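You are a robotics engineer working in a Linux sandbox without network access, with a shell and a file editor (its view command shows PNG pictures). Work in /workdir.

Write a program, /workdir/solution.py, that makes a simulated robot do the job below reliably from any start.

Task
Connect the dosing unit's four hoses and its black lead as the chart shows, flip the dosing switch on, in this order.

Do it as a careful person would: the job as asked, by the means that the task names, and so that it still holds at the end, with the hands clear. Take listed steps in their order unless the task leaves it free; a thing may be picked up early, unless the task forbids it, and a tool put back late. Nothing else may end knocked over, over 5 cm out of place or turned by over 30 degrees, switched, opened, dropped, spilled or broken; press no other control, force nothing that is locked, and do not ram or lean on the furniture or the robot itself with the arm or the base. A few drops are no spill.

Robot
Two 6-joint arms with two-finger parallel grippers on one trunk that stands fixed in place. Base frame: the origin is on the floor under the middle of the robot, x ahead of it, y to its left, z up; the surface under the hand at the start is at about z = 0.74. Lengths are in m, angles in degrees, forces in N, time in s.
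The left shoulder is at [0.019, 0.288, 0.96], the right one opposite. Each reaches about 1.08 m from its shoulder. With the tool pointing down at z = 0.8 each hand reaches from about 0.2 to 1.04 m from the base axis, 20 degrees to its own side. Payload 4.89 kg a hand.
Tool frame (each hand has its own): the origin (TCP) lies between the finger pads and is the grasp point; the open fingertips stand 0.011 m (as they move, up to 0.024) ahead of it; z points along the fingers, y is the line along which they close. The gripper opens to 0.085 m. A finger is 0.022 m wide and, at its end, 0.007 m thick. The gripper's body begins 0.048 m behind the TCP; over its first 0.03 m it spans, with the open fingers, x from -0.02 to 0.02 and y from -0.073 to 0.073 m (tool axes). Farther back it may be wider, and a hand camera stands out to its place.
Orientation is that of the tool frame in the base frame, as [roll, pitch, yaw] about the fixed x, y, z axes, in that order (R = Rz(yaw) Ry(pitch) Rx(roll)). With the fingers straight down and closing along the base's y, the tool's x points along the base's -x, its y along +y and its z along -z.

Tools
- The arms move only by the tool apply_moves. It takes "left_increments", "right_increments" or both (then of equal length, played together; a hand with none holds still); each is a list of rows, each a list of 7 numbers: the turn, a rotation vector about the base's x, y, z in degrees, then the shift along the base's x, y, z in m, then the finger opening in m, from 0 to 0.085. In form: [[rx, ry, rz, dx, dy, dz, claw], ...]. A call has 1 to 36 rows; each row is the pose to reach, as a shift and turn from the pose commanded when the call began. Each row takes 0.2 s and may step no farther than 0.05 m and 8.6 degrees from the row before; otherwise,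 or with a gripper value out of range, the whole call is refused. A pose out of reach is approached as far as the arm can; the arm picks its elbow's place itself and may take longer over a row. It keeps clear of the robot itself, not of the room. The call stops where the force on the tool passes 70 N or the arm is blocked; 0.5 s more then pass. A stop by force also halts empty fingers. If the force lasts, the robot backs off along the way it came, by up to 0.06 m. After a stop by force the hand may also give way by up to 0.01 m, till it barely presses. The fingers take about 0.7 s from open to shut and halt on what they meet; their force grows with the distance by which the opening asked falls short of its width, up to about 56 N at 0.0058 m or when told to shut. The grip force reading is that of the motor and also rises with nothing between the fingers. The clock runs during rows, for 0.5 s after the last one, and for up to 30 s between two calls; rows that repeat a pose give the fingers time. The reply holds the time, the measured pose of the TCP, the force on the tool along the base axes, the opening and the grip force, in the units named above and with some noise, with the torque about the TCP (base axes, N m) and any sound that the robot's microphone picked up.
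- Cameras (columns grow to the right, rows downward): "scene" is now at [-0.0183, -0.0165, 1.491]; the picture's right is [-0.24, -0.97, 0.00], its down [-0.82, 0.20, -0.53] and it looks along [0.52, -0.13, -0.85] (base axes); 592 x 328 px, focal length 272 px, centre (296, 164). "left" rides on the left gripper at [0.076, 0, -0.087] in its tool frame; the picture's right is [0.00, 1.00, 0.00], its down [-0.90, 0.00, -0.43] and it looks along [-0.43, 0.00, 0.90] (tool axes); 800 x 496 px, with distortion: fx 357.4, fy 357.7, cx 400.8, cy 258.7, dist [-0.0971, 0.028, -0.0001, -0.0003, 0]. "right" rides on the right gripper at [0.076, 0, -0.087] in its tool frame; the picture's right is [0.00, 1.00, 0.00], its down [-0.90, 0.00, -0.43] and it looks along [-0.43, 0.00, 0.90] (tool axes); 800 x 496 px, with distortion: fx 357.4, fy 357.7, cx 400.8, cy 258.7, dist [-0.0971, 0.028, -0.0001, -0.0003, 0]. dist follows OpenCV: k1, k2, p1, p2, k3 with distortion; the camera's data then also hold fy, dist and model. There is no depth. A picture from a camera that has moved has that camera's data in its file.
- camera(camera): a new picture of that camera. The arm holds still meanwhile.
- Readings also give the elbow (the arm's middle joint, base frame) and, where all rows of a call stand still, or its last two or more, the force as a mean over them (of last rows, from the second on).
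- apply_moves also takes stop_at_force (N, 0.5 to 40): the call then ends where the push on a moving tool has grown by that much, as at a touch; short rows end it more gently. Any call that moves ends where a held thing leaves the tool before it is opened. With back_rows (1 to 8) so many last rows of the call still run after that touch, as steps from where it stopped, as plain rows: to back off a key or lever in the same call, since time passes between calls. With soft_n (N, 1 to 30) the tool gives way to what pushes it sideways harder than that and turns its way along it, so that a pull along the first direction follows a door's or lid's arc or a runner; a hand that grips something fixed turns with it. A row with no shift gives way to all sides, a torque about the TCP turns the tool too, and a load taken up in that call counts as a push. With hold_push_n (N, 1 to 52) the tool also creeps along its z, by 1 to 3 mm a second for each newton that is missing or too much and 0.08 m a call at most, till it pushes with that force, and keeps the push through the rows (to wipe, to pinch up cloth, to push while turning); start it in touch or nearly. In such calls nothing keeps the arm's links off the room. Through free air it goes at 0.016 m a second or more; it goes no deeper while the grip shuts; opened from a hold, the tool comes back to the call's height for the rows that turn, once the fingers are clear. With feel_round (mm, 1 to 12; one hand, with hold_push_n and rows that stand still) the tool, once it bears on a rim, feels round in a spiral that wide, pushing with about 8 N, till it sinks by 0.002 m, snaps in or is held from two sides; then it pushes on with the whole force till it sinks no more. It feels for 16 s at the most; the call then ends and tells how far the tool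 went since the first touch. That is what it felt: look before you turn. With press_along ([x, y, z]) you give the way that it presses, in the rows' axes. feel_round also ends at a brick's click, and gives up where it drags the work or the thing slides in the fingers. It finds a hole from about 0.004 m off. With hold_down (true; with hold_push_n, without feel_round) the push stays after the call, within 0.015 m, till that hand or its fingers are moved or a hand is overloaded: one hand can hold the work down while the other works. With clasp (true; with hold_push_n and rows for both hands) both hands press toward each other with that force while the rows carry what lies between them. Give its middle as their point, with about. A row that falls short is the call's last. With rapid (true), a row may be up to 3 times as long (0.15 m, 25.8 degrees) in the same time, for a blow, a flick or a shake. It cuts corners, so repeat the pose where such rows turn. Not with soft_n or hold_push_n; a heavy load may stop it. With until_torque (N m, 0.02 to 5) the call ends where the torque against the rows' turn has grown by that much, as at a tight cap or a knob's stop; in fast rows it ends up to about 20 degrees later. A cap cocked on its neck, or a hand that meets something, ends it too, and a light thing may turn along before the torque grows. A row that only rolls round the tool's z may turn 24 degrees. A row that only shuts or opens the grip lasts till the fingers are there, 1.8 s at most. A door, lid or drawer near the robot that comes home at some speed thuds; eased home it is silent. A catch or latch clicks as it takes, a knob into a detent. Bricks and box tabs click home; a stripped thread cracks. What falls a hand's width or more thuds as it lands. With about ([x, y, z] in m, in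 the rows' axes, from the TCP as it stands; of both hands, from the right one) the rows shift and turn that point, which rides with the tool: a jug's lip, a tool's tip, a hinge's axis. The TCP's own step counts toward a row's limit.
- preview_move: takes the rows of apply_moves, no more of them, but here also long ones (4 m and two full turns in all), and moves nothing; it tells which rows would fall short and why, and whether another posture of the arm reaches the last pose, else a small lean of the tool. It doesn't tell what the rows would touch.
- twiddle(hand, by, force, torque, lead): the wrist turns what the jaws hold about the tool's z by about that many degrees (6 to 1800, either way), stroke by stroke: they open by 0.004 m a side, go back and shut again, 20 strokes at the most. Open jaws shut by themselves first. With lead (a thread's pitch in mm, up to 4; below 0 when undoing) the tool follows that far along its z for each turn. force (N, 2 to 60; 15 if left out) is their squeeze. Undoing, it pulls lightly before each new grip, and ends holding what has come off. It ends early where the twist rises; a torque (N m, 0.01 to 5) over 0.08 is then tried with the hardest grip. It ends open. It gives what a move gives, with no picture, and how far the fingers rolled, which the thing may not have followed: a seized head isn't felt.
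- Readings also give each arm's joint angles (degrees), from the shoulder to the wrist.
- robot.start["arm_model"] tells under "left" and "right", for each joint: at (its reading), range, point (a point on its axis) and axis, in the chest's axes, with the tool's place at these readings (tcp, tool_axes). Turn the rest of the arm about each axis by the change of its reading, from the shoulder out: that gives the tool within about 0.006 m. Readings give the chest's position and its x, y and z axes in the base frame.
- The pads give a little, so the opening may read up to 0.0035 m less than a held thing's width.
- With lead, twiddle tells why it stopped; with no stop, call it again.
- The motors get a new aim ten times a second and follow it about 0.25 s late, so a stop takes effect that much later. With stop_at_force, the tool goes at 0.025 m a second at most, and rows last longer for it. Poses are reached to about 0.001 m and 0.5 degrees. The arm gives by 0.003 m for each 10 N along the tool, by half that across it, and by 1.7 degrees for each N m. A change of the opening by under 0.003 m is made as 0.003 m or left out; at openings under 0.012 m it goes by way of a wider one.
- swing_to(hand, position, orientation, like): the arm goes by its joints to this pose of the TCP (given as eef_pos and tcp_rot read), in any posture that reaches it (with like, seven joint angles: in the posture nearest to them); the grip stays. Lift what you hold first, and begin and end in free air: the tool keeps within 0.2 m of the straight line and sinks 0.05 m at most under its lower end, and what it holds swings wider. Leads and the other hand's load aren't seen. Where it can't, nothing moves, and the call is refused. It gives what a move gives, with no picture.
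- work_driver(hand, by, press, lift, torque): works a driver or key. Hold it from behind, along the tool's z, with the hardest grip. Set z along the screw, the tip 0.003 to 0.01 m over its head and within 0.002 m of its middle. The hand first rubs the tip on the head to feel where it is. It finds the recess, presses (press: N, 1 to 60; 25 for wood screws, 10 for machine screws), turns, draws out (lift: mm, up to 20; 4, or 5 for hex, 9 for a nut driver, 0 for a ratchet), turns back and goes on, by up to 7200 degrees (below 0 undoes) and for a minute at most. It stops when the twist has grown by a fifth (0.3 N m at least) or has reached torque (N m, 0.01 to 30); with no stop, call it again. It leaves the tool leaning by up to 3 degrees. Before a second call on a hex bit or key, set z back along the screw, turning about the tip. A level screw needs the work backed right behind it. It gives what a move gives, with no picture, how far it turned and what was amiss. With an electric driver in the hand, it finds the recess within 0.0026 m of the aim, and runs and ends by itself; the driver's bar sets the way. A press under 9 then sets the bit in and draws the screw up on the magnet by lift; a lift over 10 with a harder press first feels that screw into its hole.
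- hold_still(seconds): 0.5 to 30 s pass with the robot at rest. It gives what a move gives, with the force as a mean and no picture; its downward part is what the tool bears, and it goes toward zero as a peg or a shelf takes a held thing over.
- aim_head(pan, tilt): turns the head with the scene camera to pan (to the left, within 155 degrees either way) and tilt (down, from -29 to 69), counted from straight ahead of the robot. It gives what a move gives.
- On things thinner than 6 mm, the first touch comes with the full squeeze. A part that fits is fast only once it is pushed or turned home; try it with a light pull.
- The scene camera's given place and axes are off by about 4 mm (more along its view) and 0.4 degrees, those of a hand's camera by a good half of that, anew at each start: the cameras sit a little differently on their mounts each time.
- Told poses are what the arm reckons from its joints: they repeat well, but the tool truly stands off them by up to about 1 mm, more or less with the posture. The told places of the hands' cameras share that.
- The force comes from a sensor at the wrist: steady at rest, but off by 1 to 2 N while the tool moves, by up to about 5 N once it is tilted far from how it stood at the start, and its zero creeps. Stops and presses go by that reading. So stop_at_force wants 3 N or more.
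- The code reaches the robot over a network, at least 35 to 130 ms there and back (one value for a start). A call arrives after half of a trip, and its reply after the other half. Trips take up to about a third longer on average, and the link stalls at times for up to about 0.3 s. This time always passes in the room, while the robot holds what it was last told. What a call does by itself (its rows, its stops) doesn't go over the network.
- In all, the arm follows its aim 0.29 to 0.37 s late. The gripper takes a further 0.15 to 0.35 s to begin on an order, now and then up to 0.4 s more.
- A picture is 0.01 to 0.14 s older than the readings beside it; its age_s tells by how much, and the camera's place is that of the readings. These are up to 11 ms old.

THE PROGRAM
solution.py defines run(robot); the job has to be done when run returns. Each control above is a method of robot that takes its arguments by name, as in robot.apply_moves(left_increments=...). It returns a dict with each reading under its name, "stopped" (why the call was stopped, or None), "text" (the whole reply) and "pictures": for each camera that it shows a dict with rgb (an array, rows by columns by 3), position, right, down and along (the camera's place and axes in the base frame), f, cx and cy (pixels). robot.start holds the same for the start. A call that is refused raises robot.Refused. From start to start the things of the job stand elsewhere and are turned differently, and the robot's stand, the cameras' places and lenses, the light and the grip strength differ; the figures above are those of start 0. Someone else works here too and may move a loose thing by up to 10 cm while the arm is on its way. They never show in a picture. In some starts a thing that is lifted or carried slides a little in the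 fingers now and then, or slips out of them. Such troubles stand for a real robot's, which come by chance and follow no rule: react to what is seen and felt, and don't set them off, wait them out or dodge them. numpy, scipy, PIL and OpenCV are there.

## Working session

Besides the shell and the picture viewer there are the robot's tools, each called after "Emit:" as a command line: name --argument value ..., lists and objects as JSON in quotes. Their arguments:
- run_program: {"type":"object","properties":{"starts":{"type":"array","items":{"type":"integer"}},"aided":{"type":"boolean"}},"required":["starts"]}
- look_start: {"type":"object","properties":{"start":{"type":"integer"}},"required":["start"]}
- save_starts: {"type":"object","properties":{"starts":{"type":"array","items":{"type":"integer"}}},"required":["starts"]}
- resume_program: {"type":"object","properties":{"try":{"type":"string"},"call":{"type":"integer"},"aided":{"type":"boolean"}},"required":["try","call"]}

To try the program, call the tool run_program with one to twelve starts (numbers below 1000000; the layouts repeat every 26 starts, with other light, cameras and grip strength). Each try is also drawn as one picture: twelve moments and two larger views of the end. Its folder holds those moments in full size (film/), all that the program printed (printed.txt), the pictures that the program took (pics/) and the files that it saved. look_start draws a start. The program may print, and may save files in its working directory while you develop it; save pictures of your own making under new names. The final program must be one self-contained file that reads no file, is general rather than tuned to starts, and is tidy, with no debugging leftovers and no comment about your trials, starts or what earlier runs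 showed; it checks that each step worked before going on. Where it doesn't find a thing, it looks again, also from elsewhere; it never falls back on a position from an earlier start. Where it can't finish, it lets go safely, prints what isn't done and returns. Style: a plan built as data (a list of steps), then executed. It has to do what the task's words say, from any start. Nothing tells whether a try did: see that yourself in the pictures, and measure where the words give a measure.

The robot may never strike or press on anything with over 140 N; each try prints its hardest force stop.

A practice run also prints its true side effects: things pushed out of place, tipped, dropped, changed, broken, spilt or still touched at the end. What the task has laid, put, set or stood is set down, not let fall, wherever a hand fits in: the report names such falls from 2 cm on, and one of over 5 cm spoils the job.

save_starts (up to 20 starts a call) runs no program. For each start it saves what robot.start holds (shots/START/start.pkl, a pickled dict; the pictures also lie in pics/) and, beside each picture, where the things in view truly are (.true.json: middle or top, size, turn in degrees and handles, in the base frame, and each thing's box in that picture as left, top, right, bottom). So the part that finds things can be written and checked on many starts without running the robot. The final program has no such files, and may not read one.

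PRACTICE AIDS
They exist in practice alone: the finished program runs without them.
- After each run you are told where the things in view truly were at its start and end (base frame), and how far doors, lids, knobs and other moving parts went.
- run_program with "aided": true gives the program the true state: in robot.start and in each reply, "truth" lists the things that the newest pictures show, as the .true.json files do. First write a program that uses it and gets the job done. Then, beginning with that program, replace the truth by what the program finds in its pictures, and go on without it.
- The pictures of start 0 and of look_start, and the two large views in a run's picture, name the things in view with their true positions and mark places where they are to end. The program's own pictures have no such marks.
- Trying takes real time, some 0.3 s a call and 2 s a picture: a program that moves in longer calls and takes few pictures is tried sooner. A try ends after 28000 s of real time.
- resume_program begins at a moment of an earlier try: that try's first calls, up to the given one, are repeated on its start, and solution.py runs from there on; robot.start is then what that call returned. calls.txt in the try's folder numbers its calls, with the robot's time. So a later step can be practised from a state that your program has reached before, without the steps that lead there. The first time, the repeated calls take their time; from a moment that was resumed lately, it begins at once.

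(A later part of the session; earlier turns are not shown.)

```bash
cd /workdir && cat src/b_vision.py
```

```text
# ---------------------------------------------------------------- pictures

class View:
    """A hand camera's picture, with the means to look up points of the room in it."""

    FINGER_ROW = 0.1           # below this slope from the camera's axis the fingers hide the room

    def __init__(self, picture, shift=0.0):
        self.eye = np.array(picture['position'], float) + shift
        self.axes = np.array([picture[name] for name in ('right', 'down', 'along')], float)
        self.focal = np.array([picture['f'], picture.get('fy', picture['f'])], float)
        self.centre = np.array([picture['cx'], picture['cy']], float)
        self.dist = np.array(picture.get('dist', np.zeros(5)), float)
        rgb = cv2.GaussianBlur(np.asarray(picture['rgb'], np.float32), (0, 0), 0.6)
        pixels = rgb.reshape(-1, 3)[::7]
        grey = np.ptp(pixels, axis=1) < 0.35 * pixels.max(axis=1)
        cast = np.median(pixels[grey], axis=0) + 1 if grey.any() else np.ones(3)
        r, g, b = np.moveaxis(rgb * (cast.mean() / cast).astype(np.float32), 2, 0)
        dark = -np.log(np.maximum(np.maximum(r, g), b) + 8)
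        self.layers = {
            'red': np.clip((r - np.maximum(g, b)) / (r + 20), 0, 1),
            'blue': np.clip((b - np.maximum(r, 0.6 * g)) / (b + 20), 0, 1),
            'black': 1.5 * dark - 0.75 * cv2.GaussianBlur(dark, (0, 0), 5),
            'white': 0.7 * np.log(np.minimum(np.minimum(r, g), b) + 20),
        }

    def slopes(self, points):
        local = (points - self.eye) @ self.axes.T
        return local[..., :2] / np.maximum(local[..., 2:], 1e-3)

    def project(self, points):
        slopes = np.clip(self.slopes(points), -3, 3)
        x, y = slopes[..., 0], slopes[..., 1]
        k1, k2, p1, p2, k3 = self.dist
        r2 = x * x + y * y
        radial = 1 + r2 * (k1 + r2 * (k2 + r2 * k3))
        bent = np.stack([x * radial + 2 * p1 * x * y + p2 * (r2 + 2 * x * x),
                         y * radial + 2 * p2 * x * y + p1 * (r2 + 2 * y * y)], axis=-1)
        return bent * self.focal + self.centre

    def sees(self, points):
        pixel = self.project(points)
        size = np.array(self.layers['red'].shape[::-1])
        inside = ((pixel > 2) & (pixel < size - 3)).all(axis=-1)
        return inside & (self.slopes(points)[..., 1] < self.FINGER_ROW)

    def sample(self, layer, points):
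        """The values of a layer at a two-dimensional array of points."""
        return cv2.remap(self.layers[layer], self.project(points).astype(np.float32), None,
                         cv2.INTER_LINEAR, borderMode=cv2.BORDER_REPLICATE)

    def margin(self, point, stage):
        """How far to either side of an edge to look, from a coarse stage (0) to the finest (1)."""
        finest = max(1.4 * np.linalg.norm(point - self.eye) / self.focal[0], 0.0011)
        return 0.003 + stage * (finest - 0.003)


def disc(diameter):
    return cv2.getStructuringElement(cv2.MORPH_ELLIPSE, (diameter, diameter))


def maximise(score, spreads, rounds, count=240):
    """Search round zero for the offsets that score(offsets, stage) likes best, coarse to fine."""
    random = np.random.default_rng(0)
    best, spread = np.zeros(len(spreads)), np.array(spreads, float)
    for stage in np.linspace(0, 1, rounds):
        trials = best + spread * random.standard_normal((count, len(best)))
        trials[0] = best
        elite = trials[np.argsort(-score(trials, stage))[:count // 12]]
        best, spread = elite.mean(axis=0), 0.35 * spread + 0.8 * elite.std(axis=0)
    return best, float(score(best[None], 1.0)[0])


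def camera_shift(sightings):
    """How far a camera sits off its told place (tool axes), from where its open fingers show."""
    tip, half, gap, thick = 0.011, 0.0105, WIDE_OPEN / 2, 0.007
    edges = []
    for way in (-1, 1):
        edges += [(half, way * (gap + y), tip - 0.0003, 0.8, 0, 0.6) for y in (0.002, 0.0035, 0.005)]
        edges += [(x, way * gap, tip, 0, -0.9 * way, 0.45) for x in np.linspace(-0.007, 0.007, 4)]
        edges += [(-half, way * gap, z, -0.6, -0.8 * way, 0) for z in np.linspace(-0.022, 0.007, 5)]
        edges += [(half, way * (gap + thick), z, 0.3, 0.95 * way, 0) for z in (0.005, 0.007, 0.009)]
    points, outward = np.split(np.array(edges), 2, axis=1)

    def score(offsets, stage):
        margin = (0.003 - 0.0025 * stage) * outward
        steps = [view.sample('black', pose.to_base(points - offsets[:, None] - margin))
                 - view.sample('black', pose.to_base(points - offsets[:, None] + margin))
                 for view, pose in sightings]
        return np.tanh(np.array(steps) / 1.5).mean(axis=(0, 2))

    shift, clarity = maximise(score, [0.002, 0.002, 0.003], 8)
    return shift if clarity > 0.25 and np.linalg.norm(shift) < 0.012 else np.zeros(3)


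# ---------------------------------------------------------------- sockets and switch

def socket_score(view, colour, centres, margin):
    """How well a disc with a dark hole, facing the robot, shows at each of these centres."""
    angles = np.radians(np.arange(0, 360, 15))
    ring = np.outer(np.cos(angles), Y) + np.outer(np.sin(angles), Z)

    def circle(layer, radius):
        return view.sample(layer, centres[:, None] + radius * ring)

    rim = circle(colour, DISC_RADIUS - margin) - circle(colour, DISC_RADIUS + margin)
    if colour == 'black':
        return np.tanh(rim / 0.35).mean(axis=1)
    hole = circle(colour, 0.0085) - circle(colour, 0.003)
    return 0.8 * np.tanh(rim / 0.5).mean(axis=1) + 0.2 * np.tanh(hole / 0.4).mean(axis=1)


def fit_socket(view, colour, guess, reach):
    """The socket's mouth within reach of the guess, and how clearly it shows."""
    steps = np.arange(-reach, reach + 1e-6, 0.002)
    grid = guess + (steps[:, None, None] * X + steps[None, :, None] * Y).reshape(-1, 3)
    start = grid[np.argmax(socket_score(view, colour, grid, 0.003))]

    def score(offsets, stage):
        return socket_score(view, colour, start + offsets @ [X, Y], view.margin(start, stage))

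    offset, clarity = maximise(score, [0.002, 0.0015], 5, 120)
    return start + offset @ [X, Y], clarity


def find_row(views):
    """The point of the boxes' fronts under the switch, from the pattern of coloured sockets."""
    step = 0.003
    xs, ys = np.arange(0.3, 0.9, step), np.arange(-0.8, 0.7, step)
    grid = np.stack(np.broadcast_arrays(xs[:, None], ys[None], SOCKET_HEIGHT), axis=-1)
    clarity = {}
    for colour in ('red', 'blue'):
        clarity[colour] = np.zeros(grid.shape[:2], np.float32)
        for view in views:
            near = cv2.dilate(view.sample(colour, grid), disc(7)) > 0.3
            rows, columns = np.nonzero(near & view.sees(grid))
            for part in np.array_split(np.arange(len(rows)), len(rows) // 8000 + 1):
                if len(part):
                    cells = rows[part], columns[part]
                    found = socket_score(view, colour, grid[cells], 0.003)
                    clarity[colour][cells] = np.maximum(clarity[colour][cells], found)
        clarity[colour] = cv2.dilate(clarity[colour], disc(3))
    fixed = [socket for name, socket in SOCKETS.items() if name not in PACKS and socket[0] != 'black']
    pattern = np.mean([np.roll(clarity[colour], -round(left / step), axis=1)
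                       for colour, left in fixed], axis=0)
    pattern = cv2.GaussianBlur(pattern, (0, 0), 0.8)
    cell = np.unravel_index(np.argmax(pattern), pattern.shape)
    return grid[cell] if pattern[cell] > 0.3 else None


def fit_switch(view, guess):
    """The rotary switch near the guess: its pivot, the yaw of its stripe, and how clearly it shows."""
    rim = heading(np.r_[-135:-44:15, 45:136:15])
    stripe = np.linspace(0.008, 0.02, 6)[:, None] * X + (SWITCH_TOP - SWITCH_BASE) * Z
    dark = np.concatenate([0.0148 * rim, stripe + 0.0037 * Y, stripe - 0.0037 * Y])
    light = np.concatenate([0.0182 * rim, stripe, stripe])
    steps = np.arange(-0.008, 0.0081, 0.001)
    dx, dy, yaws = (values.ravel() for values in np.meshgrid(steps, steps, np.arange(-12, 103, 3)))
    pivots = at_height(guess, SWITCH_BASE) + np.outer(dx, X) + np.outer(dy, Y)
    axes = Rotation.from_euler('z', -yaws[:, None], degrees=True).as_matrix()
    step = view.sample('white', pivots[:, None] + light @ axes) - view.sample('white', pivots[:, None] + dark @ axes)
    scores = np.tanh(step / 0.7).mean(axis=1)
    best = scores > scores.max() - 0.02
    return pivots[best].mean(axis=0), yaws[best].mean(), scores.max()


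# ---------------------------------------------------------------- couplings and plugs

def edge_model(colour):
    """The edges of a coupling or plug, as groups of points: (layer, sign of the step, halo, points).

    A point is: place along the axis, radius when seen from behind, radius when seen from ahead,
    angle round the axis from the line of sight, and the way across the edge (sideways, lengthways).
    A sign of 0 stands for an edge that may be lighter or darker than what lies beside it.
    The halo is a strip outside the edge that is passed over, since the thing's shadow lies there.
    """
    def side(first, last, count, radius, ways=(-1, 1)):
        return [(s, radius, radius, 90 * way, way, 0)
                for s in np.linspace(first, last, count) for way in ways]

    def rim(s, behind, ahead, angles, way):
        return [(s, behind, ahead, angle, 0, way) for angle in angles]

    body, collar, nose, pin = BODY_RADIUS - 0.0002, 0.00525, 0.00475, 0.00275
    tube, halo = TUBE_RADIUS[colour], 0.003 * (colour == 'black')
    groups = [(colour, 1, halo, side(-0.011, 0.011, 7, body, [way])) for way in (-1, 1)]
    if colour == 'black':
        groups += [(colour, 1, halo, side(-0.0225, -0.019, 2, collar) + side(-0.040, -0.029, 3, tube)
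                    + rim(BODY_END, body, -body, (-60, -45, 45, 60), 1)),
                   (colour, 1, 0, rim(BODY_END + 0.001, body, pin, (-8, 0, 8), 1)),
                   (colour, 0, 0, side(0.022, 0.041, 5, pin) + rim(TIP[colour], pin, -pin, (0,), 1))]
    else:
        groups += [(colour, 1, 0, side(-0.036, -0.029, 3, tube) + rim(-COLLAR_END, tube, collar, (-15, 15), 1)),
                   (colour, 1, 0, rim(BODY_END, body, nose, (-20, 0, 20), 1)),
                   (colour, 1, 0, rim(-BODY_END, collar, body, (-25, 0, 25), -1)),
                   ('white', 0, 0, side(-0.022, -0.018, 2, collar) + side(0.0195, 0.0245, 2, nose)
                    + rim(-BODY_END, collar, body, (-15, 15), 1) + rim(BODY_END, body, nose, (-10, 10), 1))]
    return [(*group, np.array(points).T) for *group, points in groups]


EDGES = {colour: edge_model(colour) for colour in TIP}


@dataclass(eq=False)
class End:
    """A coupling or plug: the middle of its body, the way its nose points, how clearly it shows."""
    colour: str
    centre: np.ndarray
    axis: np.ndarray
    clarity: float = 0.0

    def overlaps(self, other):
        return np.linalg.norm(self.centre - other.centre) < 0.015


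def end_score(view, edges, centres, axes, margin):
    """How well these edges of a coupling or plug show at each of these poses."""
    sight = unit(view.eye - centres)
    across = unit(np.cross(axes, sight))
    facing = np.cross(across, axes)
    slant = np.sum(axes * sight, axis=1, keepdims=True)
    stretch = 1 / np.maximum(np.sqrt(1 - slant ** 2), 0.4)
    merits = []
    for layer, sign, halo, (s, behind, ahead, angle, sideways, lengthways) in edges:
        radius = np.where(slant < 0, behind, ahead)
        middle = (centres[:, None] + s[:, None] * axes[:, None]
                  + (radius * np.sin(np.radians(angle)))[..., None] * across[:, None]
                  + (radius * np.cos(np.radians(angle)))[..., None] * facing[:, None])
        out = sideways[:, None] * across[:, None] + lengthways[:, None] * (stretch * axes)[:, None]
        step = view.sample(layer, middle - margin * out) - view.sample(layer, middle + (margin + halo) * out)
        merits.append(np.tanh((step if sign else np.abs(step)) / 0.35).mean(axis=1))
    return 0.6 * np.mean(merits, axis=0) + 0.4 * np.min(merits, axis=0)


def fit_end(view, guess, shift, turn, lift=0.0, nod=0.0):
    """Refine an end's pose; the arguments tell how far off the guess may be (m and degrees)."""
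    left = unit(np.cross(Z, guess.axis))
    up = np.cross(guess.axis, left)
    level = np.cross(left, Z)

    def poses(offsets):
        return (guess.centre + offsets[:, :3] @ [level, left, Z],
                unit(guess.axis + np.radians(offsets[:, 3:]) @ [left, up]))

    def score(offsets, stage):
        return end_score(view, EDGES[guess.colour], *poses(offsets), view.margin(guess.centre, stage))

    offset, clarity = maximise(score, [shift, shift, lift, turn, nod], 8)
    centres, axes = poses(offset[None])
    return End(guess.colour, centres[0], axes[0], clarity)


def search_ends(view, colour, near, yaws, reach):
    """The end that fits best on the table within reach of a point, at one of these yaws.

    If it fits almost as well the other way round, that is given too.
    """
    steps = np.arange(-reach, reach + 1e-6, 0.003)
    dx, dy, yaw = (values.ravel() for values in np.meshgrid(steps, steps, yaws))
    centres = at_height(near, LYING) + np.outer(dx, X) + np.outer(dy, Y)
    scores = end_score(view, EDGES[colour], centres, heading(yaw), 0.003)
    best = np.argmax(scores)
    if scores[best] < 0.35:
        return [End(colour, centres[best], heading(yaw[best]))]
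    reverse = np.where(heading(yaw) @ heading(yaw[best]) < 0, scores, -1)
    cells = [best, np.argmax(reverse)] if reverse.max() > scores[best] - 0.3 else [best]
    ends = [fit_end(view, End(colour, centres[k], heading(yaw[k])), 0.002, 6) for k in cells]
    return [end for end in ends if end.clarity > max(other.clarity for other in ends) - 0.15]


def find_end(view, guess):
    """The end on the table that was last seen as the guess, now from close by."""
    end, = search_ends(view, guess.colour, guess.centre, yaw_of(guess.axis) + np.arange(-24, 25, 6), 0.015)
    log('find_end', guess.colour, end.centre, end.centre - guess.centre, round(yaw_of(end.axis)), '%.2f' % end.clarity)
    if end.clarity < CLEAR_END[end.colour]:
        raise Trouble(f'an end of a {end.colour} hose is no longer where it lay')
    return end


def plugged_clarity(view, colour, mouth):
    """How clearly the body and the tube of an end show sticking out of this socket."""
    steps = np.arange(-0.005, 0.0051, 0.001)
    centres = mouth - BODY_END * X + (steps[:, None, None] * X + steps[None, :, None] * Y).reshape(-1, 3)
    return end_score(view, EDGES[colour][:3], centres, np.tile(X, (len(centres), 1)), 0.002).max()


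def fit_tube(view, colour, point, axis):
    """The middle and the direction of a tube that passes near the point, and how clearly it shows."""
    side = np.cross(Z, axis)
    along = np.linspace(-0.015, 0.015, 9)[:, None]

    def score(offsets, stage):
        middles = point + along * axis + (offsets[:, :1] + offsets[:, 1:] * along.T)[..., None] * side
        inner = view.sample(colour, middles)
        return np.min([np.tanh((inner - view.sample(colour, middles + way * 0.006 * side)) / 0.35).mean(axis=1)
                       for way in (-1, 1)], axis=0) - 20 * np.abs(offsets[:, 0])

    (shift, slope), clarity = maximise(score, [0.003, 0.1], 5)
    return point + shift * side, unit(axis + slope * side), clarity


# ---------------------------------------------------------------- the table top

@dataclass(eq=False)
class Hose:
    """A loose hose or lead: the course of its tube from right to left, and its ends if they show."""
    colour: str
    path: np.ndarray
    ends: dict

    @classmethod
    def along(cls, path, first, last=None):
        if path[0, 1] > path[-1, 1]:
            return cls(first.colour, path[::-1], {'right': last, 'left': first})
        return cls(first.colour, path, {'right': first, 'left': last})

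    @property
    def outline(self):
        """Discs (x, y, radius) that together cover it as seen from above."""
        discs = [(*point[:2], TUBE_RADIUS[self.colour]) for point in self.path]
        for end in filter(None, self.ends.values()):
            discs += [(*(end.centre + s * end.axis)[:2], BODY_RADIUS if abs(s) < BODY_END else 0.005)
                      for s in np.arange(-COLLAR_END, TIP[self.colour], 0.004)]
        return np.array(discs)


class TableMap:
    """The top of the table as the given views show it, and the hoses that lie on it."""

    STEP = 0.0015

    def __init__(self, views, row, free):
        """free(points) tells where on the table a loose hose can lie."""
        self.views = views
        self.origin = np.array([row[0] - TABLE_DEPTH - 0.04, row[1] - 0.34, TABLE + 0.003])
        rows, columns = np.mgrid[:round(0.52 / self.STEP), :round((1.33 - self.origin[1]) / self.STEP)]
        self.grid = self.origin + self.STEP * (rows[..., None] * X + columns[..., None] * Y)
        distances = np.array([np.where(view.sees(self.grid),
                                       np.linalg.norm(self.grid - view.eye, axis=-1), np.inf)
                              for view in views])
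        self.source = distances.argmin(axis=0)
        self.valid = np.isfinite(distances.min(axis=0)) & free(self.grid)
        self.tubes, self.bodies = {}, {}
        for colour in TIP:
            layers = [view.sample(colour, self.grid) for view in views]
            self.tubes[colour] = self.merge(
                [np.tanh(cv2.morphologyEx(layer, cv2.MORPH_TOPHAT, disc(11)) / 0.35) for layer in layers])
            self.bodies[colour] = self.merge(
                [cv2.erode(cv2.morphologyEx(layer, cv2.MORPH_TOPHAT, disc(23)), disc(7)) for layer in layers])
        coloured = cv2.dilate(np.maximum(self.tubes['red'], self.tubes['blue']), disc(5))
        self.tubes['black'] *= 1 - 0.7 * coloured
        self.bodies['black'] *= np.maximum(self.bodies['red'], self.bodies['blue']) < 0.1

    def merge(self, maps):
        return np.where(self.valid, np.choose(self.source, maps), 0).astype(np.float32)

    def lookup(self, values, points):
        cells = np.rint((points - self.origin)[..., :2] / self.STEP).astype(int)
        cells = np.clip(cells, 0, np.array(values.shape) - 1)
        return values[cells[..., 0], cells[..., 1]]

    def ends(self, colour):
        """All ends of this colour that show, the clearest first."""
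        thick = cv2.GaussianBlur(self.bodies[colour], (0, 0), 1.5)
        peaks = np.argwhere((thick == cv2.dilate(thick, disc(13))) & (thick > 0.15))
        peaks = sorted(map(tuple, peaks), key=lambda cell: -thick[cell])[:30]
        found = [end for cell in peaks for view in self.views if view.sees(self.grid[cell])
                 for end in search_ends(view, colour, self.grid[cell], np.arange(0, 360, 12), 0.012)]
        ends = []
        for end in sorted(found, key=lambda end: -end.clarity):
            if end.clarity > CLEAR_END[colour] and not any(
                    end.overlaps(other) and end.axis @ other.axis > -0.7 for other in ends):
                ends.append(end)
        return ends

    def follow(self, end, others):
        """Follow the tube from an end. Gives its likeliest course and those to the other ends."""
        pace, turns = 0.006, np.arange(-21, 22, 7.0)
        paths = at_height(end.centre - COLLAR_END * end.axis, self.origin[2])[None, None]
        yaws, scores = np.array([yaw_of(-end.axis)]), np.zeros(1)
        likeliest, joins = (0.0, paths[0]), {}
        for count in range(1, round(1.12 * HOSE_LENGTH / pace)):
            parent, turn = (values.ravel() for values in np.meshgrid(np.arange(len(yaws)), turns))
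            yaws = yaws[parent] + turn
            ahead = pace * heading(yaws)
            tips = paths[parent, -1] + ahead
            seen = np.mean([self.lookup(self.tubes[end.colour], tips - part * ahead)
                            for part in (0, 0.5)], axis=0)
            scores = scores[parent] + seen - 0.35 - 0.35 * (turn / turns[-1]) ** 2
            order = np.argsort(-scores)
            states = np.column_stack([tips[order, :2] / 0.002, yaws[order] / 10]).round()
            keep = order[np.sort(np.unique(states, axis=0, return_index=True)[1])[:300]]
            paths = np.concatenate([paths[parent[keep]], tips[keep, None]], axis=1)
            yaws, scores = yaws[keep], scores[keep]
            if count * pace <= HOSE_LENGTH and scores[0] > likeliest[0]:
                likeliest = scores[0], paths[0]
            for other in others if count * pace > 0.88 * HOSE_LENGTH else ():
                gap = (paths[:, -1] - (other.centre - COLLAR_END * other.axis))[:, :2]
                meets = np.flatnonzero((np.linalg.norm(gap, axis=1) < 0.007)
                                       & (heading(yaws) @ other.axis > 0.75))
                if len(meets):
                    merit = scores[meets[0]] / count - 3 * abs(count * pace - HOSE_LENGTH)
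                    if merit > joins.get(other, (0.0,))[0]:
                        joins[other] = merit, paths[meets[0]]
        return likeliest[1], joins

    def hoses(self, counts, ignore):
        """The loose hoses, so many of each colour at most; ignore(end) leaves ends out."""
        ends = {colour: self.ends(colour) for colour in TIP}
        ends['black'] = [plug for plug in ends['black'] if all(
            np.linalg.norm(plug.centre - end.centre - part * end.axis) > 0.0135
            for end in ends['red'] + ends['blue'] for part in (-0.03, -0.015, 0, 0.015))][:8]
        return [hose for colour, count in counts.items() if count for hose in self.join(
            [end for end in ends[colour] if not ignore(end)])[:count]]

    def join(self, ends):
        """Pair ends of one colour up by their tubes; the surest hoses come first."""
        traces = {end: self.follow(end, [other for other in ends if other is not end]) for end in ends}
        options = [(1 + merit * end.clarity * other.clarity, path, end, other)
                   for end in ends for other, (merit, path) in traces[end][1].items()]
        options += [(end.clarity * min(len(path) / 40, 1), path, end) for end, (path, _) in traces.items()
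                    if end.clarity > CLEAR_END[end.colour] + 0.22 and len(path) > 8]
        hoses, taken = [], []
        for _, path, *pair in sorted(options, key=lambda option: -option[0]):
            if not any(end.overlaps(other) for end in pair for other in taken):
                taken += pair
                hoses.append(Hose.along(path, *pair))
        return hoses

    def lies_under(self, hose, other):
        """Whether the other hose, of another colour, shows on top where the two cross."""
        if hose.colour == other.colour:
            return False
        fine = np.concatenate([hose.path[:-1] + part * np.diff(hose.path, axis=0) for part in (0, 0.33, 0.67)])
        gaps = np.linalg.norm(fine[:, None, :2] - other.outline[:, :2], axis=-1).min(axis=1)
        crossings = fine[gaps < 0.0033]
        if not len(crossings):
            return False
        own, others = (0.5 if colour == 'black' else self.lookup(self.tubes[colour], crossings).mean()
                       for colour in (hose.colour, other.colour))
        return own < others

    def strays(self, hoses):
        """Discs on all that is red or blue and belongs to none of these hoses."""
        coloured = cv2.erode(np.maximum(self.tubes['red'], self.tubes['blue']), disc(3))[::2, ::2]
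        points = self.grid[::2, ::2][coloured > 0.6][:, :2]
        for discs in (hose.outline for hose in hoses):
            gaps = np.linalg.norm(points[:, None] - discs[:, :2], axis=-1) - discs[:, 2]
            points = points[gaps.min(axis=1) > 0.005]
        return np.column_stack([points, np.full(len(points), 0.002)])
```

```bash
cd /workdir && cat src/c_motion.py src/e_plan.py src/z_dev.py
```

```text
# ---------------------------------------------------------------- the arms

@dataclass(eq=False)
class Pose:
    """A tool pose. The fingers point down, tilted toward the yaw, and close across it."""
    position: np.ndarray
    yaw: float = 0.0
    tilt: float = 0.0
    roll: float = 0.0

    @property
    def turn(self):
        return (Rotation.from_euler('ZYX', [self.yaw, -self.tilt, self.roll], degrees=True)
                * Rotation.from_euler('y', 180, degrees=True))

    @property
    def angles(self):
        return np.array([self.yaw, self.tilt, self.roll])

    def to_base(self, points):
        return self.position + points @ self.turn.as_matrix().T

    def to_tool(self, points):
        return (points - self.position) @ self.turn.as_matrix()

    def shifted(self, shift):
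        return Pose(self.position + shift, *self.angles)

    def raised_to(self, z):
        return Pose(at_height(self.position, z), *self.angles)

    def toward(self, other, part):
        return Pose(self.position + part * (other.position - self.position),
                    *(self.angles + part * (other.angles - self.angles)))


def holding(point, yaw, tilt=TILT, roll=0.0, seat=SEAT):
    """The tool pose, turned so, that has its seat (a place in tool axes) at this point."""
    pose = Pose(np.zeros(3), yaw, tilt, roll)
    return pose.shifted(point - pose.to_base(seat))


def touching(point, yaw, tilt):
    """The tool pose at which the fingertips stand just clear of the table at this point."""
    height = TABLE + 0.001 + FINGER_WIDTH / 2 * np.sin(np.radians(abs(tilt)))
    return holding(at_height(point, height), yaw, tilt, seat=FINGER_TIP)


REST = {hand: Pose(np.array([0.40, SIDE[hand] * 0.50, TABLE + 0.29])) for hand in HANDS}


class Arms:
    """Both arms, moved by absolute poses, with their latest readings."""

    def __init__(self, robot):
        self.robot = robot
        self.state = robot.start
        self.opening = {hand: min(self.width(hand), WIDE_OPEN) for hand in HANDS}
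        self.camera_shift = {hand: np.zeros(3) for hand in HANDS}
        self.base = {hand: np.array(robot.start['arm_model'][hand]['point'][0]) for hand in HANDS}
        self.heard = []

    def pose(self, hand):
        turn = (Rotation.from_euler('xyz', self.state[hand + '_tcp_rot'], degrees=True)
                * Rotation.from_euler('y', 180, degrees=True))
        yaw, pitch, roll = turn.as_euler('ZYX', degrees=True)
        return Pose(np.array(self.state[hand + '_eef_pos'], float), yaw, -pitch, roll)

    def width(self, hand):
        return self.state[hand + '_grip_width']

    def force(self, hand):
        return np.array(self.state.get(hand + '_mean force', self.state[hand + '_force']), float)

    def wrist(self, hand, pose):
        """Where the wrist stands at this pose, seen from above and from the arm's base."""
        return (pose.to_base(-0.242 * Z) - self.base[hand])[:2]

    def skirt(self, hand, pose):
        """The pose, moved ahead as far as is needed to keep the wrist off the arm's own base."""
        ahead, aside = self.wrist(hand, pose)
        if abs(aside) >= NEAREST_WRIST:
            return pose
        return pose.shifted(max(np.sqrt(NEAREST_WRIST ** 2 - aside ** 2) - ahead, 0) * X)

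    def reaches(self, hand, pose):
        return (NEAREST_WRIST < np.linalg.norm(self.wrist(hand, pose)) < FARTHEST_WRIST
                and pose.position[0] > NEAREST_TO_TRUNK)

    def holds(self, hand):
        return self.opening[hand] == 0 and self.width(hand) > 0.0015

    def look(self, hand):
        picture = self.robot.camera(camera=hand)['pictures'][hand]
        return View(picture, self.pose(hand).turn.apply(self.camera_shift[hand]))

    def play(self, rows, **options):
        """One call of apply_moves; rows holds each moving hand's turns and shifts."""
        increments = {hand + '_increments': [[*map(float, row), self.opening[hand]] for row in steps]
                      for hand, steps in rows.items()}
        self.state = self.robot.apply_moves(**increments, **options)
        self.heard += [line for line in self.state['text'].splitlines() if line.startswith('heard:')]
        return not self.state['stopped']

    def rows_to(self, hand, poses):
        start = self.pose(hand)
        back = start.turn.inv()
        return [[*(pose.turn * back).as_rotvec(degrees=True), *(pose.position - start.position)]
                for pose in poses]

    def follow(self, paths, pace=0.04, **options):
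        """Move each hand through its poses, leg by leg together. Tells whether nothing stopped it."""
        def split(starts, goals):
            count = int(max(max(np.linalg.norm(goals[hand].position - start.position) / pace,
                                np.linalg.norm(goals[hand].angles - start.angles) / 7)
                            for hand, start in starts.items())) + 1
            return [{hand: start.toward(goals[hand], (k + 1) / count) for hand, start in starts.items()}
                    for k in range(count)]

        stops = [{hand: self.pose(hand) for hand in paths}]
        for leg in range(max(map(len, paths.values()))):
            for stop in split(stops[-1], {hand: path[min(leg, len(path) - 1)] for hand, path in paths.items()}):
                stops += split(stops[-1], {hand: self.skirt(hand, pose) for hand, pose in stop.items()})
        tracks = {hand: [stop[hand] for stop in stops] for hand in paths}
        tracks = {hand: track[1:] + track[-1:] for hand, track in tracks.items()}
        while any(tracks.values()):
            count = min(next((k for k, pose in enumerate(track[:36])
                              if np.linalg.norm(pose.angles - self.pose(hand).angles) > 120), 36)
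                        for hand, track in tracks.items())
            if not self.play({hand: self.rows_to(hand, track[:count]) for hand, track in tracks.items()},
                             **options):
                return False
            tracks = {hand: track[count:] for hand, track in tracks.items()}
        return True

    def move(self, paths, pace=0.04):
        """Like follow, through what should be free air: not to arrive is a trouble."""
        free = self.follow(paths, pace)
        for hand, path in paths.items():
            miss = self.pose(hand).position - self.skirt(hand, path[-1]).position
            if not free or np.linalg.norm(miss) > 0.008:
                raise Trouble(f'the {hand} hand did not get where it was sent')

    def travel(self, goals):
        """Take empty hands to their goals, over everything that stands on the table."""
        paths = {}
        for hand, goal in goals.items():
            start = self.pose(hand)
            paths[hand] = [start.raised_to(max(start.position[2], TRAVEL_HEIGHT)),
                           goal.raised_to(max(goal.position[2], TRAVEL_HEIGHT)), goal]
        self.move(paths)

    def grip(self, hands, opening):
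        self.opening.update(dict.fromkeys(hands, opening))
        self.play({hand: [[0] * 6] for hand in hands})

    def lower(self, goals):
        """Bring open fingers down round what they are to take, gently for the last bit."""
        self.move({hand: [goal.shifted(0.022 * Z)] for hand, goal in goals.items()}, 0.02)
        self.follow({hand: [goal] for hand, goal in goals.items()}, 0.005, stop_at_force=6)
        for hand, goal in goals.items():
            log('down', hand, self.pose(hand).position - goal.position)
            if np.linalg.norm(self.pose(hand).position - goal.position) > 0.003:
                raise Trouble(f'something is in the way of the {hand} fingers')

    def close(self, hands, width):
        self.grip(hands, 0.0)
        for hand in hands:
            if not -0.0036 < self.width(hand) - width < 0.002:
                self.grip(hands, AJAR)
                raise Trouble(f'the {hand} fingers have not got what they were to take')

    def set_down(self, heights):
        """Lower these hands to their heights, or until what they hold meets something, and let go."""
        self.follow({hand: [self.pose(hand).raised_to(z)] for hand, z in heights.items()}, 0.005, stop_at_force=6)
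        self.grip(heights, AJAR)

    def withdraw(self, hands):
        """Open these hands and draw them back along their fingers."""
        self.grip(hands, AJAR)
        self.follow({hand: [self.pose(hand).shifted(self.pose(hand).turn.apply(-0.06 * Z))] for hand in hands}, 0.02)


# ---------------------------------------------------------------- the job

class Job:
    """What the steps of the plan do. Each checks its own result and raises Trouble if it is amiss."""

    def __init__(self, robot):
        self.arms = Arms(robot)
        self.bench = Bench(self.arms)
        self.sorter = Sorter(self.arms, self.bench)
        self.fitter = Fitter(self.arms, self.bench)

    def find_unit(self):
        self.bench.find_row()

    def connect(self, right, left):
        hose = self.sorter.lay_out(SOCKETS[right][0])
        if left in PACKS:
            self.bench.find_packs()
        self.fitter.connect(hose, {'right': right, 'left': left})
        self.sorter.tried.clear()
        log('CONNECTED', right)

    def check_ends(self):
        """See from above that an end sticks out of every socket."""
        arms, bench = self.arms, self.bench
        bench.mouths.update({name: bench.mouths[name] * [0, 1, 1] + bench.row * X for name in PACKS})
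        unseen = set(SOCKETS)
        for aside, out in ((0.0, -0.05), (0.06, -0.03), (-0.06, 0.0)):
            arms.travel({hand: Pose(bench.spot(left + aside, out, TRAVEL_HEIGHT + 0.02))
                         for hand, left in (('left', 0.27), ('right', -0.08))})
            for view in [arms.look(hand) for hand in HANDS]:
                log('plugged', [round(float(plugged_clarity(view, SOCKETS[name][0], bench.mouths[name])), 2) for name in SOCKETS])
                unseen -= {name for name in unseen
                           if plugged_clarity(view, SOCKETS[name][0], bench.mouths[name]) > 0.45}
            if not unseen:
                return
        raise Impasse('no end shows in ' + ', '.join(sorted(unseen)))

    def look_at_switch(self, yaw):
        """The switch's pivot and the yaw of its stripe, as seen with the hand turned to this yaw."""
        for height in (0.075, 0.11, 0.05):
            above = self.bench.spot(0, -SWITCH_BACK, SWITCH_TOP + height)
            self.arms.opening['right'] = AJAR
            self.arms.travel({'left': REST['left'], 'right': Pose(above, yaw)})
            pivot, stripe, clarity = fit_switch(self.arms.look('right'), above)
            log('switch', pivot - above, stripe, clarity)
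            if clarity > 0.5:
                return pivot, stripe
        raise Trouble('the switch is not to be seen')

    def switch_on(self):
        """Turn the bar with loose fingers, which leave it free to find its detent."""
        arms = self.arms
        pivot, stripe = self.look_at_switch(0)
        grasp = holding(pivot + 0.006 * Z, stripe, 0, seat=FINGER_TIP)
        arms.lower({'right': grasp})
        arms.grip(['right'], 0.016)
        arms.heard.clear()
        for beyond in (-3, 3, 7, 11):
            arms.follow({'right': [Pose(grasp.position, SWITCH_ON + beyond)]}, until_torque=0.8)
            if arms.heard and beyond > 0:
                break
        arms.withdraw(['right'])
        if self.look_at_switch(SWITCH_ON)[1] < SWITCH_ON - 7:
            raise Trouble('the switch does not point at ON')

    def clear_hands(self):
        self.arms.travel(REST)


PLAN = [
    ('find the dosing unit', Job.find_unit, ()),
    ('detergent OUT to injector WASH', Job.connect, ('injector WASH', 'detergent OUT')),
    ('rinse aid OUT to injector RINSE', Job.connect, ('injector RINSE', 'rinse aid OUT')),
    ('rinse aid pack to rinse aid IN', Job.connect, ('rinse aid IN', 'rinse aid pack OUT')),
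    ('detergent pack to detergent IN', Job.connect, ('detergent IN', 'detergent pack OUT')),
    ('probe lead from the unit to the injector', Job.connect, ('injector PROBE', 'unit PROBE')),
    ('see that all ends sit in their sockets', Job.check_ends, ()),
    ('turn the dosing switch on', Job.switch_on, ()),
    ('take the hands clear', Job.clear_hands, ()),
]
ATTEMPTS = 8


def run(robot):
    robot = Spy(robot)
    job = Job(robot)
    troubles = 0
    for number, (words, action, arguments) in enumerate(PLAN[int(SKIP):]):
        for _ in range(ATTEMPTS):
            try:
                action(job, *arguments)
                break
            except Trouble as trouble:
                log('TROUBLE', trouble, job.arms.state['text'][-300:].replace('\n', ' | '))
                print(robot.n, trouble)
                troubles += 1
                if troubles > 9:
                    return
        else:
            print('Not done:', '; '.join(step[0] for step in PLAN[number:]))
            return
    print('done', robot.n, job.arms.state['clock'], round(_time.time() - robot.t0), round(_time.process_time()))


import time as _time
np.set_printoptions(precision=4, suppress=True, linewidth=250)
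_LOG = []
def log(*a):
    with open('log.txt', 'a') as f:
        f.write(' '.join(str(x) for x in a) + '\n')
_N = [0]
def draw(table, hoses):
    im = np.zeros(table.grid.shape[:2] + (3,), np.uint8)
    for k, v in enumerate(table.views):
        part = cv2.remap(v.rgb, v.project(table.grid).astype(np.float32), None, cv2.INTER_LINEAR)
        im[(table.source == k) & v.sees(table.grid)] = part[(table.source == k) & v.sees(table.grid)]
    im = np.ascontiguousarray(im[:, :, ::-1])
    px = lambda P: np.int32((np.atleast_2d(P) - table.origin)[:, 1::-1] / table.STEP)
    for k, h in enumerate(hoses):
        col = [(0, 255, 0), (255, 0, 255), (0, 255, 255), (255, 255, 0), (0, 140, 255)][k % 5]
        cv2.polylines(im, [px(h.path)], False, col, 1)
        for e in filter(None,h.ends.values()):
            a, b = px(np.array([e.centre, e.centre + 0.035 * e.axis]))
            cv2.arrowedLine(im, tuple(map(int, a)), tuple(map(int, b)), col, 1)
            cv2.putText(im, '%.2f' % e.clarity, (int(a[0]) - 10, int(a[1]) - 9), 0, 0.35, col, 1)
    _N[0] += 1
    cv2.imwrite('map%02d.png' % _N[0], im)
    log('map', _N[0], [(h.colour, [(np.round(e.centre[:2], 3).tolist(), round(yaw_of(e.axis))) for e in filter(None,h.ends.values())]) for h in hoses])
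_init = View.__init__
def _vinit(self, picture, shift=0.0):
    _init(self, picture, shift); self.rgb = np.asarray(picture['rgb'])
View.__init__ = _vinit
class Spy:
    def __init__(s, robot):
        s.robot = robot; s.start = robot.start; s.Refused = robot.Refused; s.n = 0; s.t0 = _time.time()
    def __getattr__(s, name):
        def call(**kw):
            s.n += 1
            r = getattr(s.robot, name)(**kw)
            if name == 'camera':
                log('#%d camera %s' % (s.n, kw['camera'])); return r
            hands = [h for h in HANDS if h + '_increments' in kw] or HANDS
            extra = [l for l in r['text'].split('\n') if l.startswith(('heard', 'stop'))]
            log('#%d t%.1f rt%.0f' % (s.n, r['clock'], _time.time() - s.t0), *['%s %s %s F%s w%s' % (h[0], r[h + '_eef_pos'], r[h + '_tcp_rot'], r[h + '_force'], r[h + '_grip_width']) for h in hands], *[e[:110] for e in extra])
            return r
        return call
```

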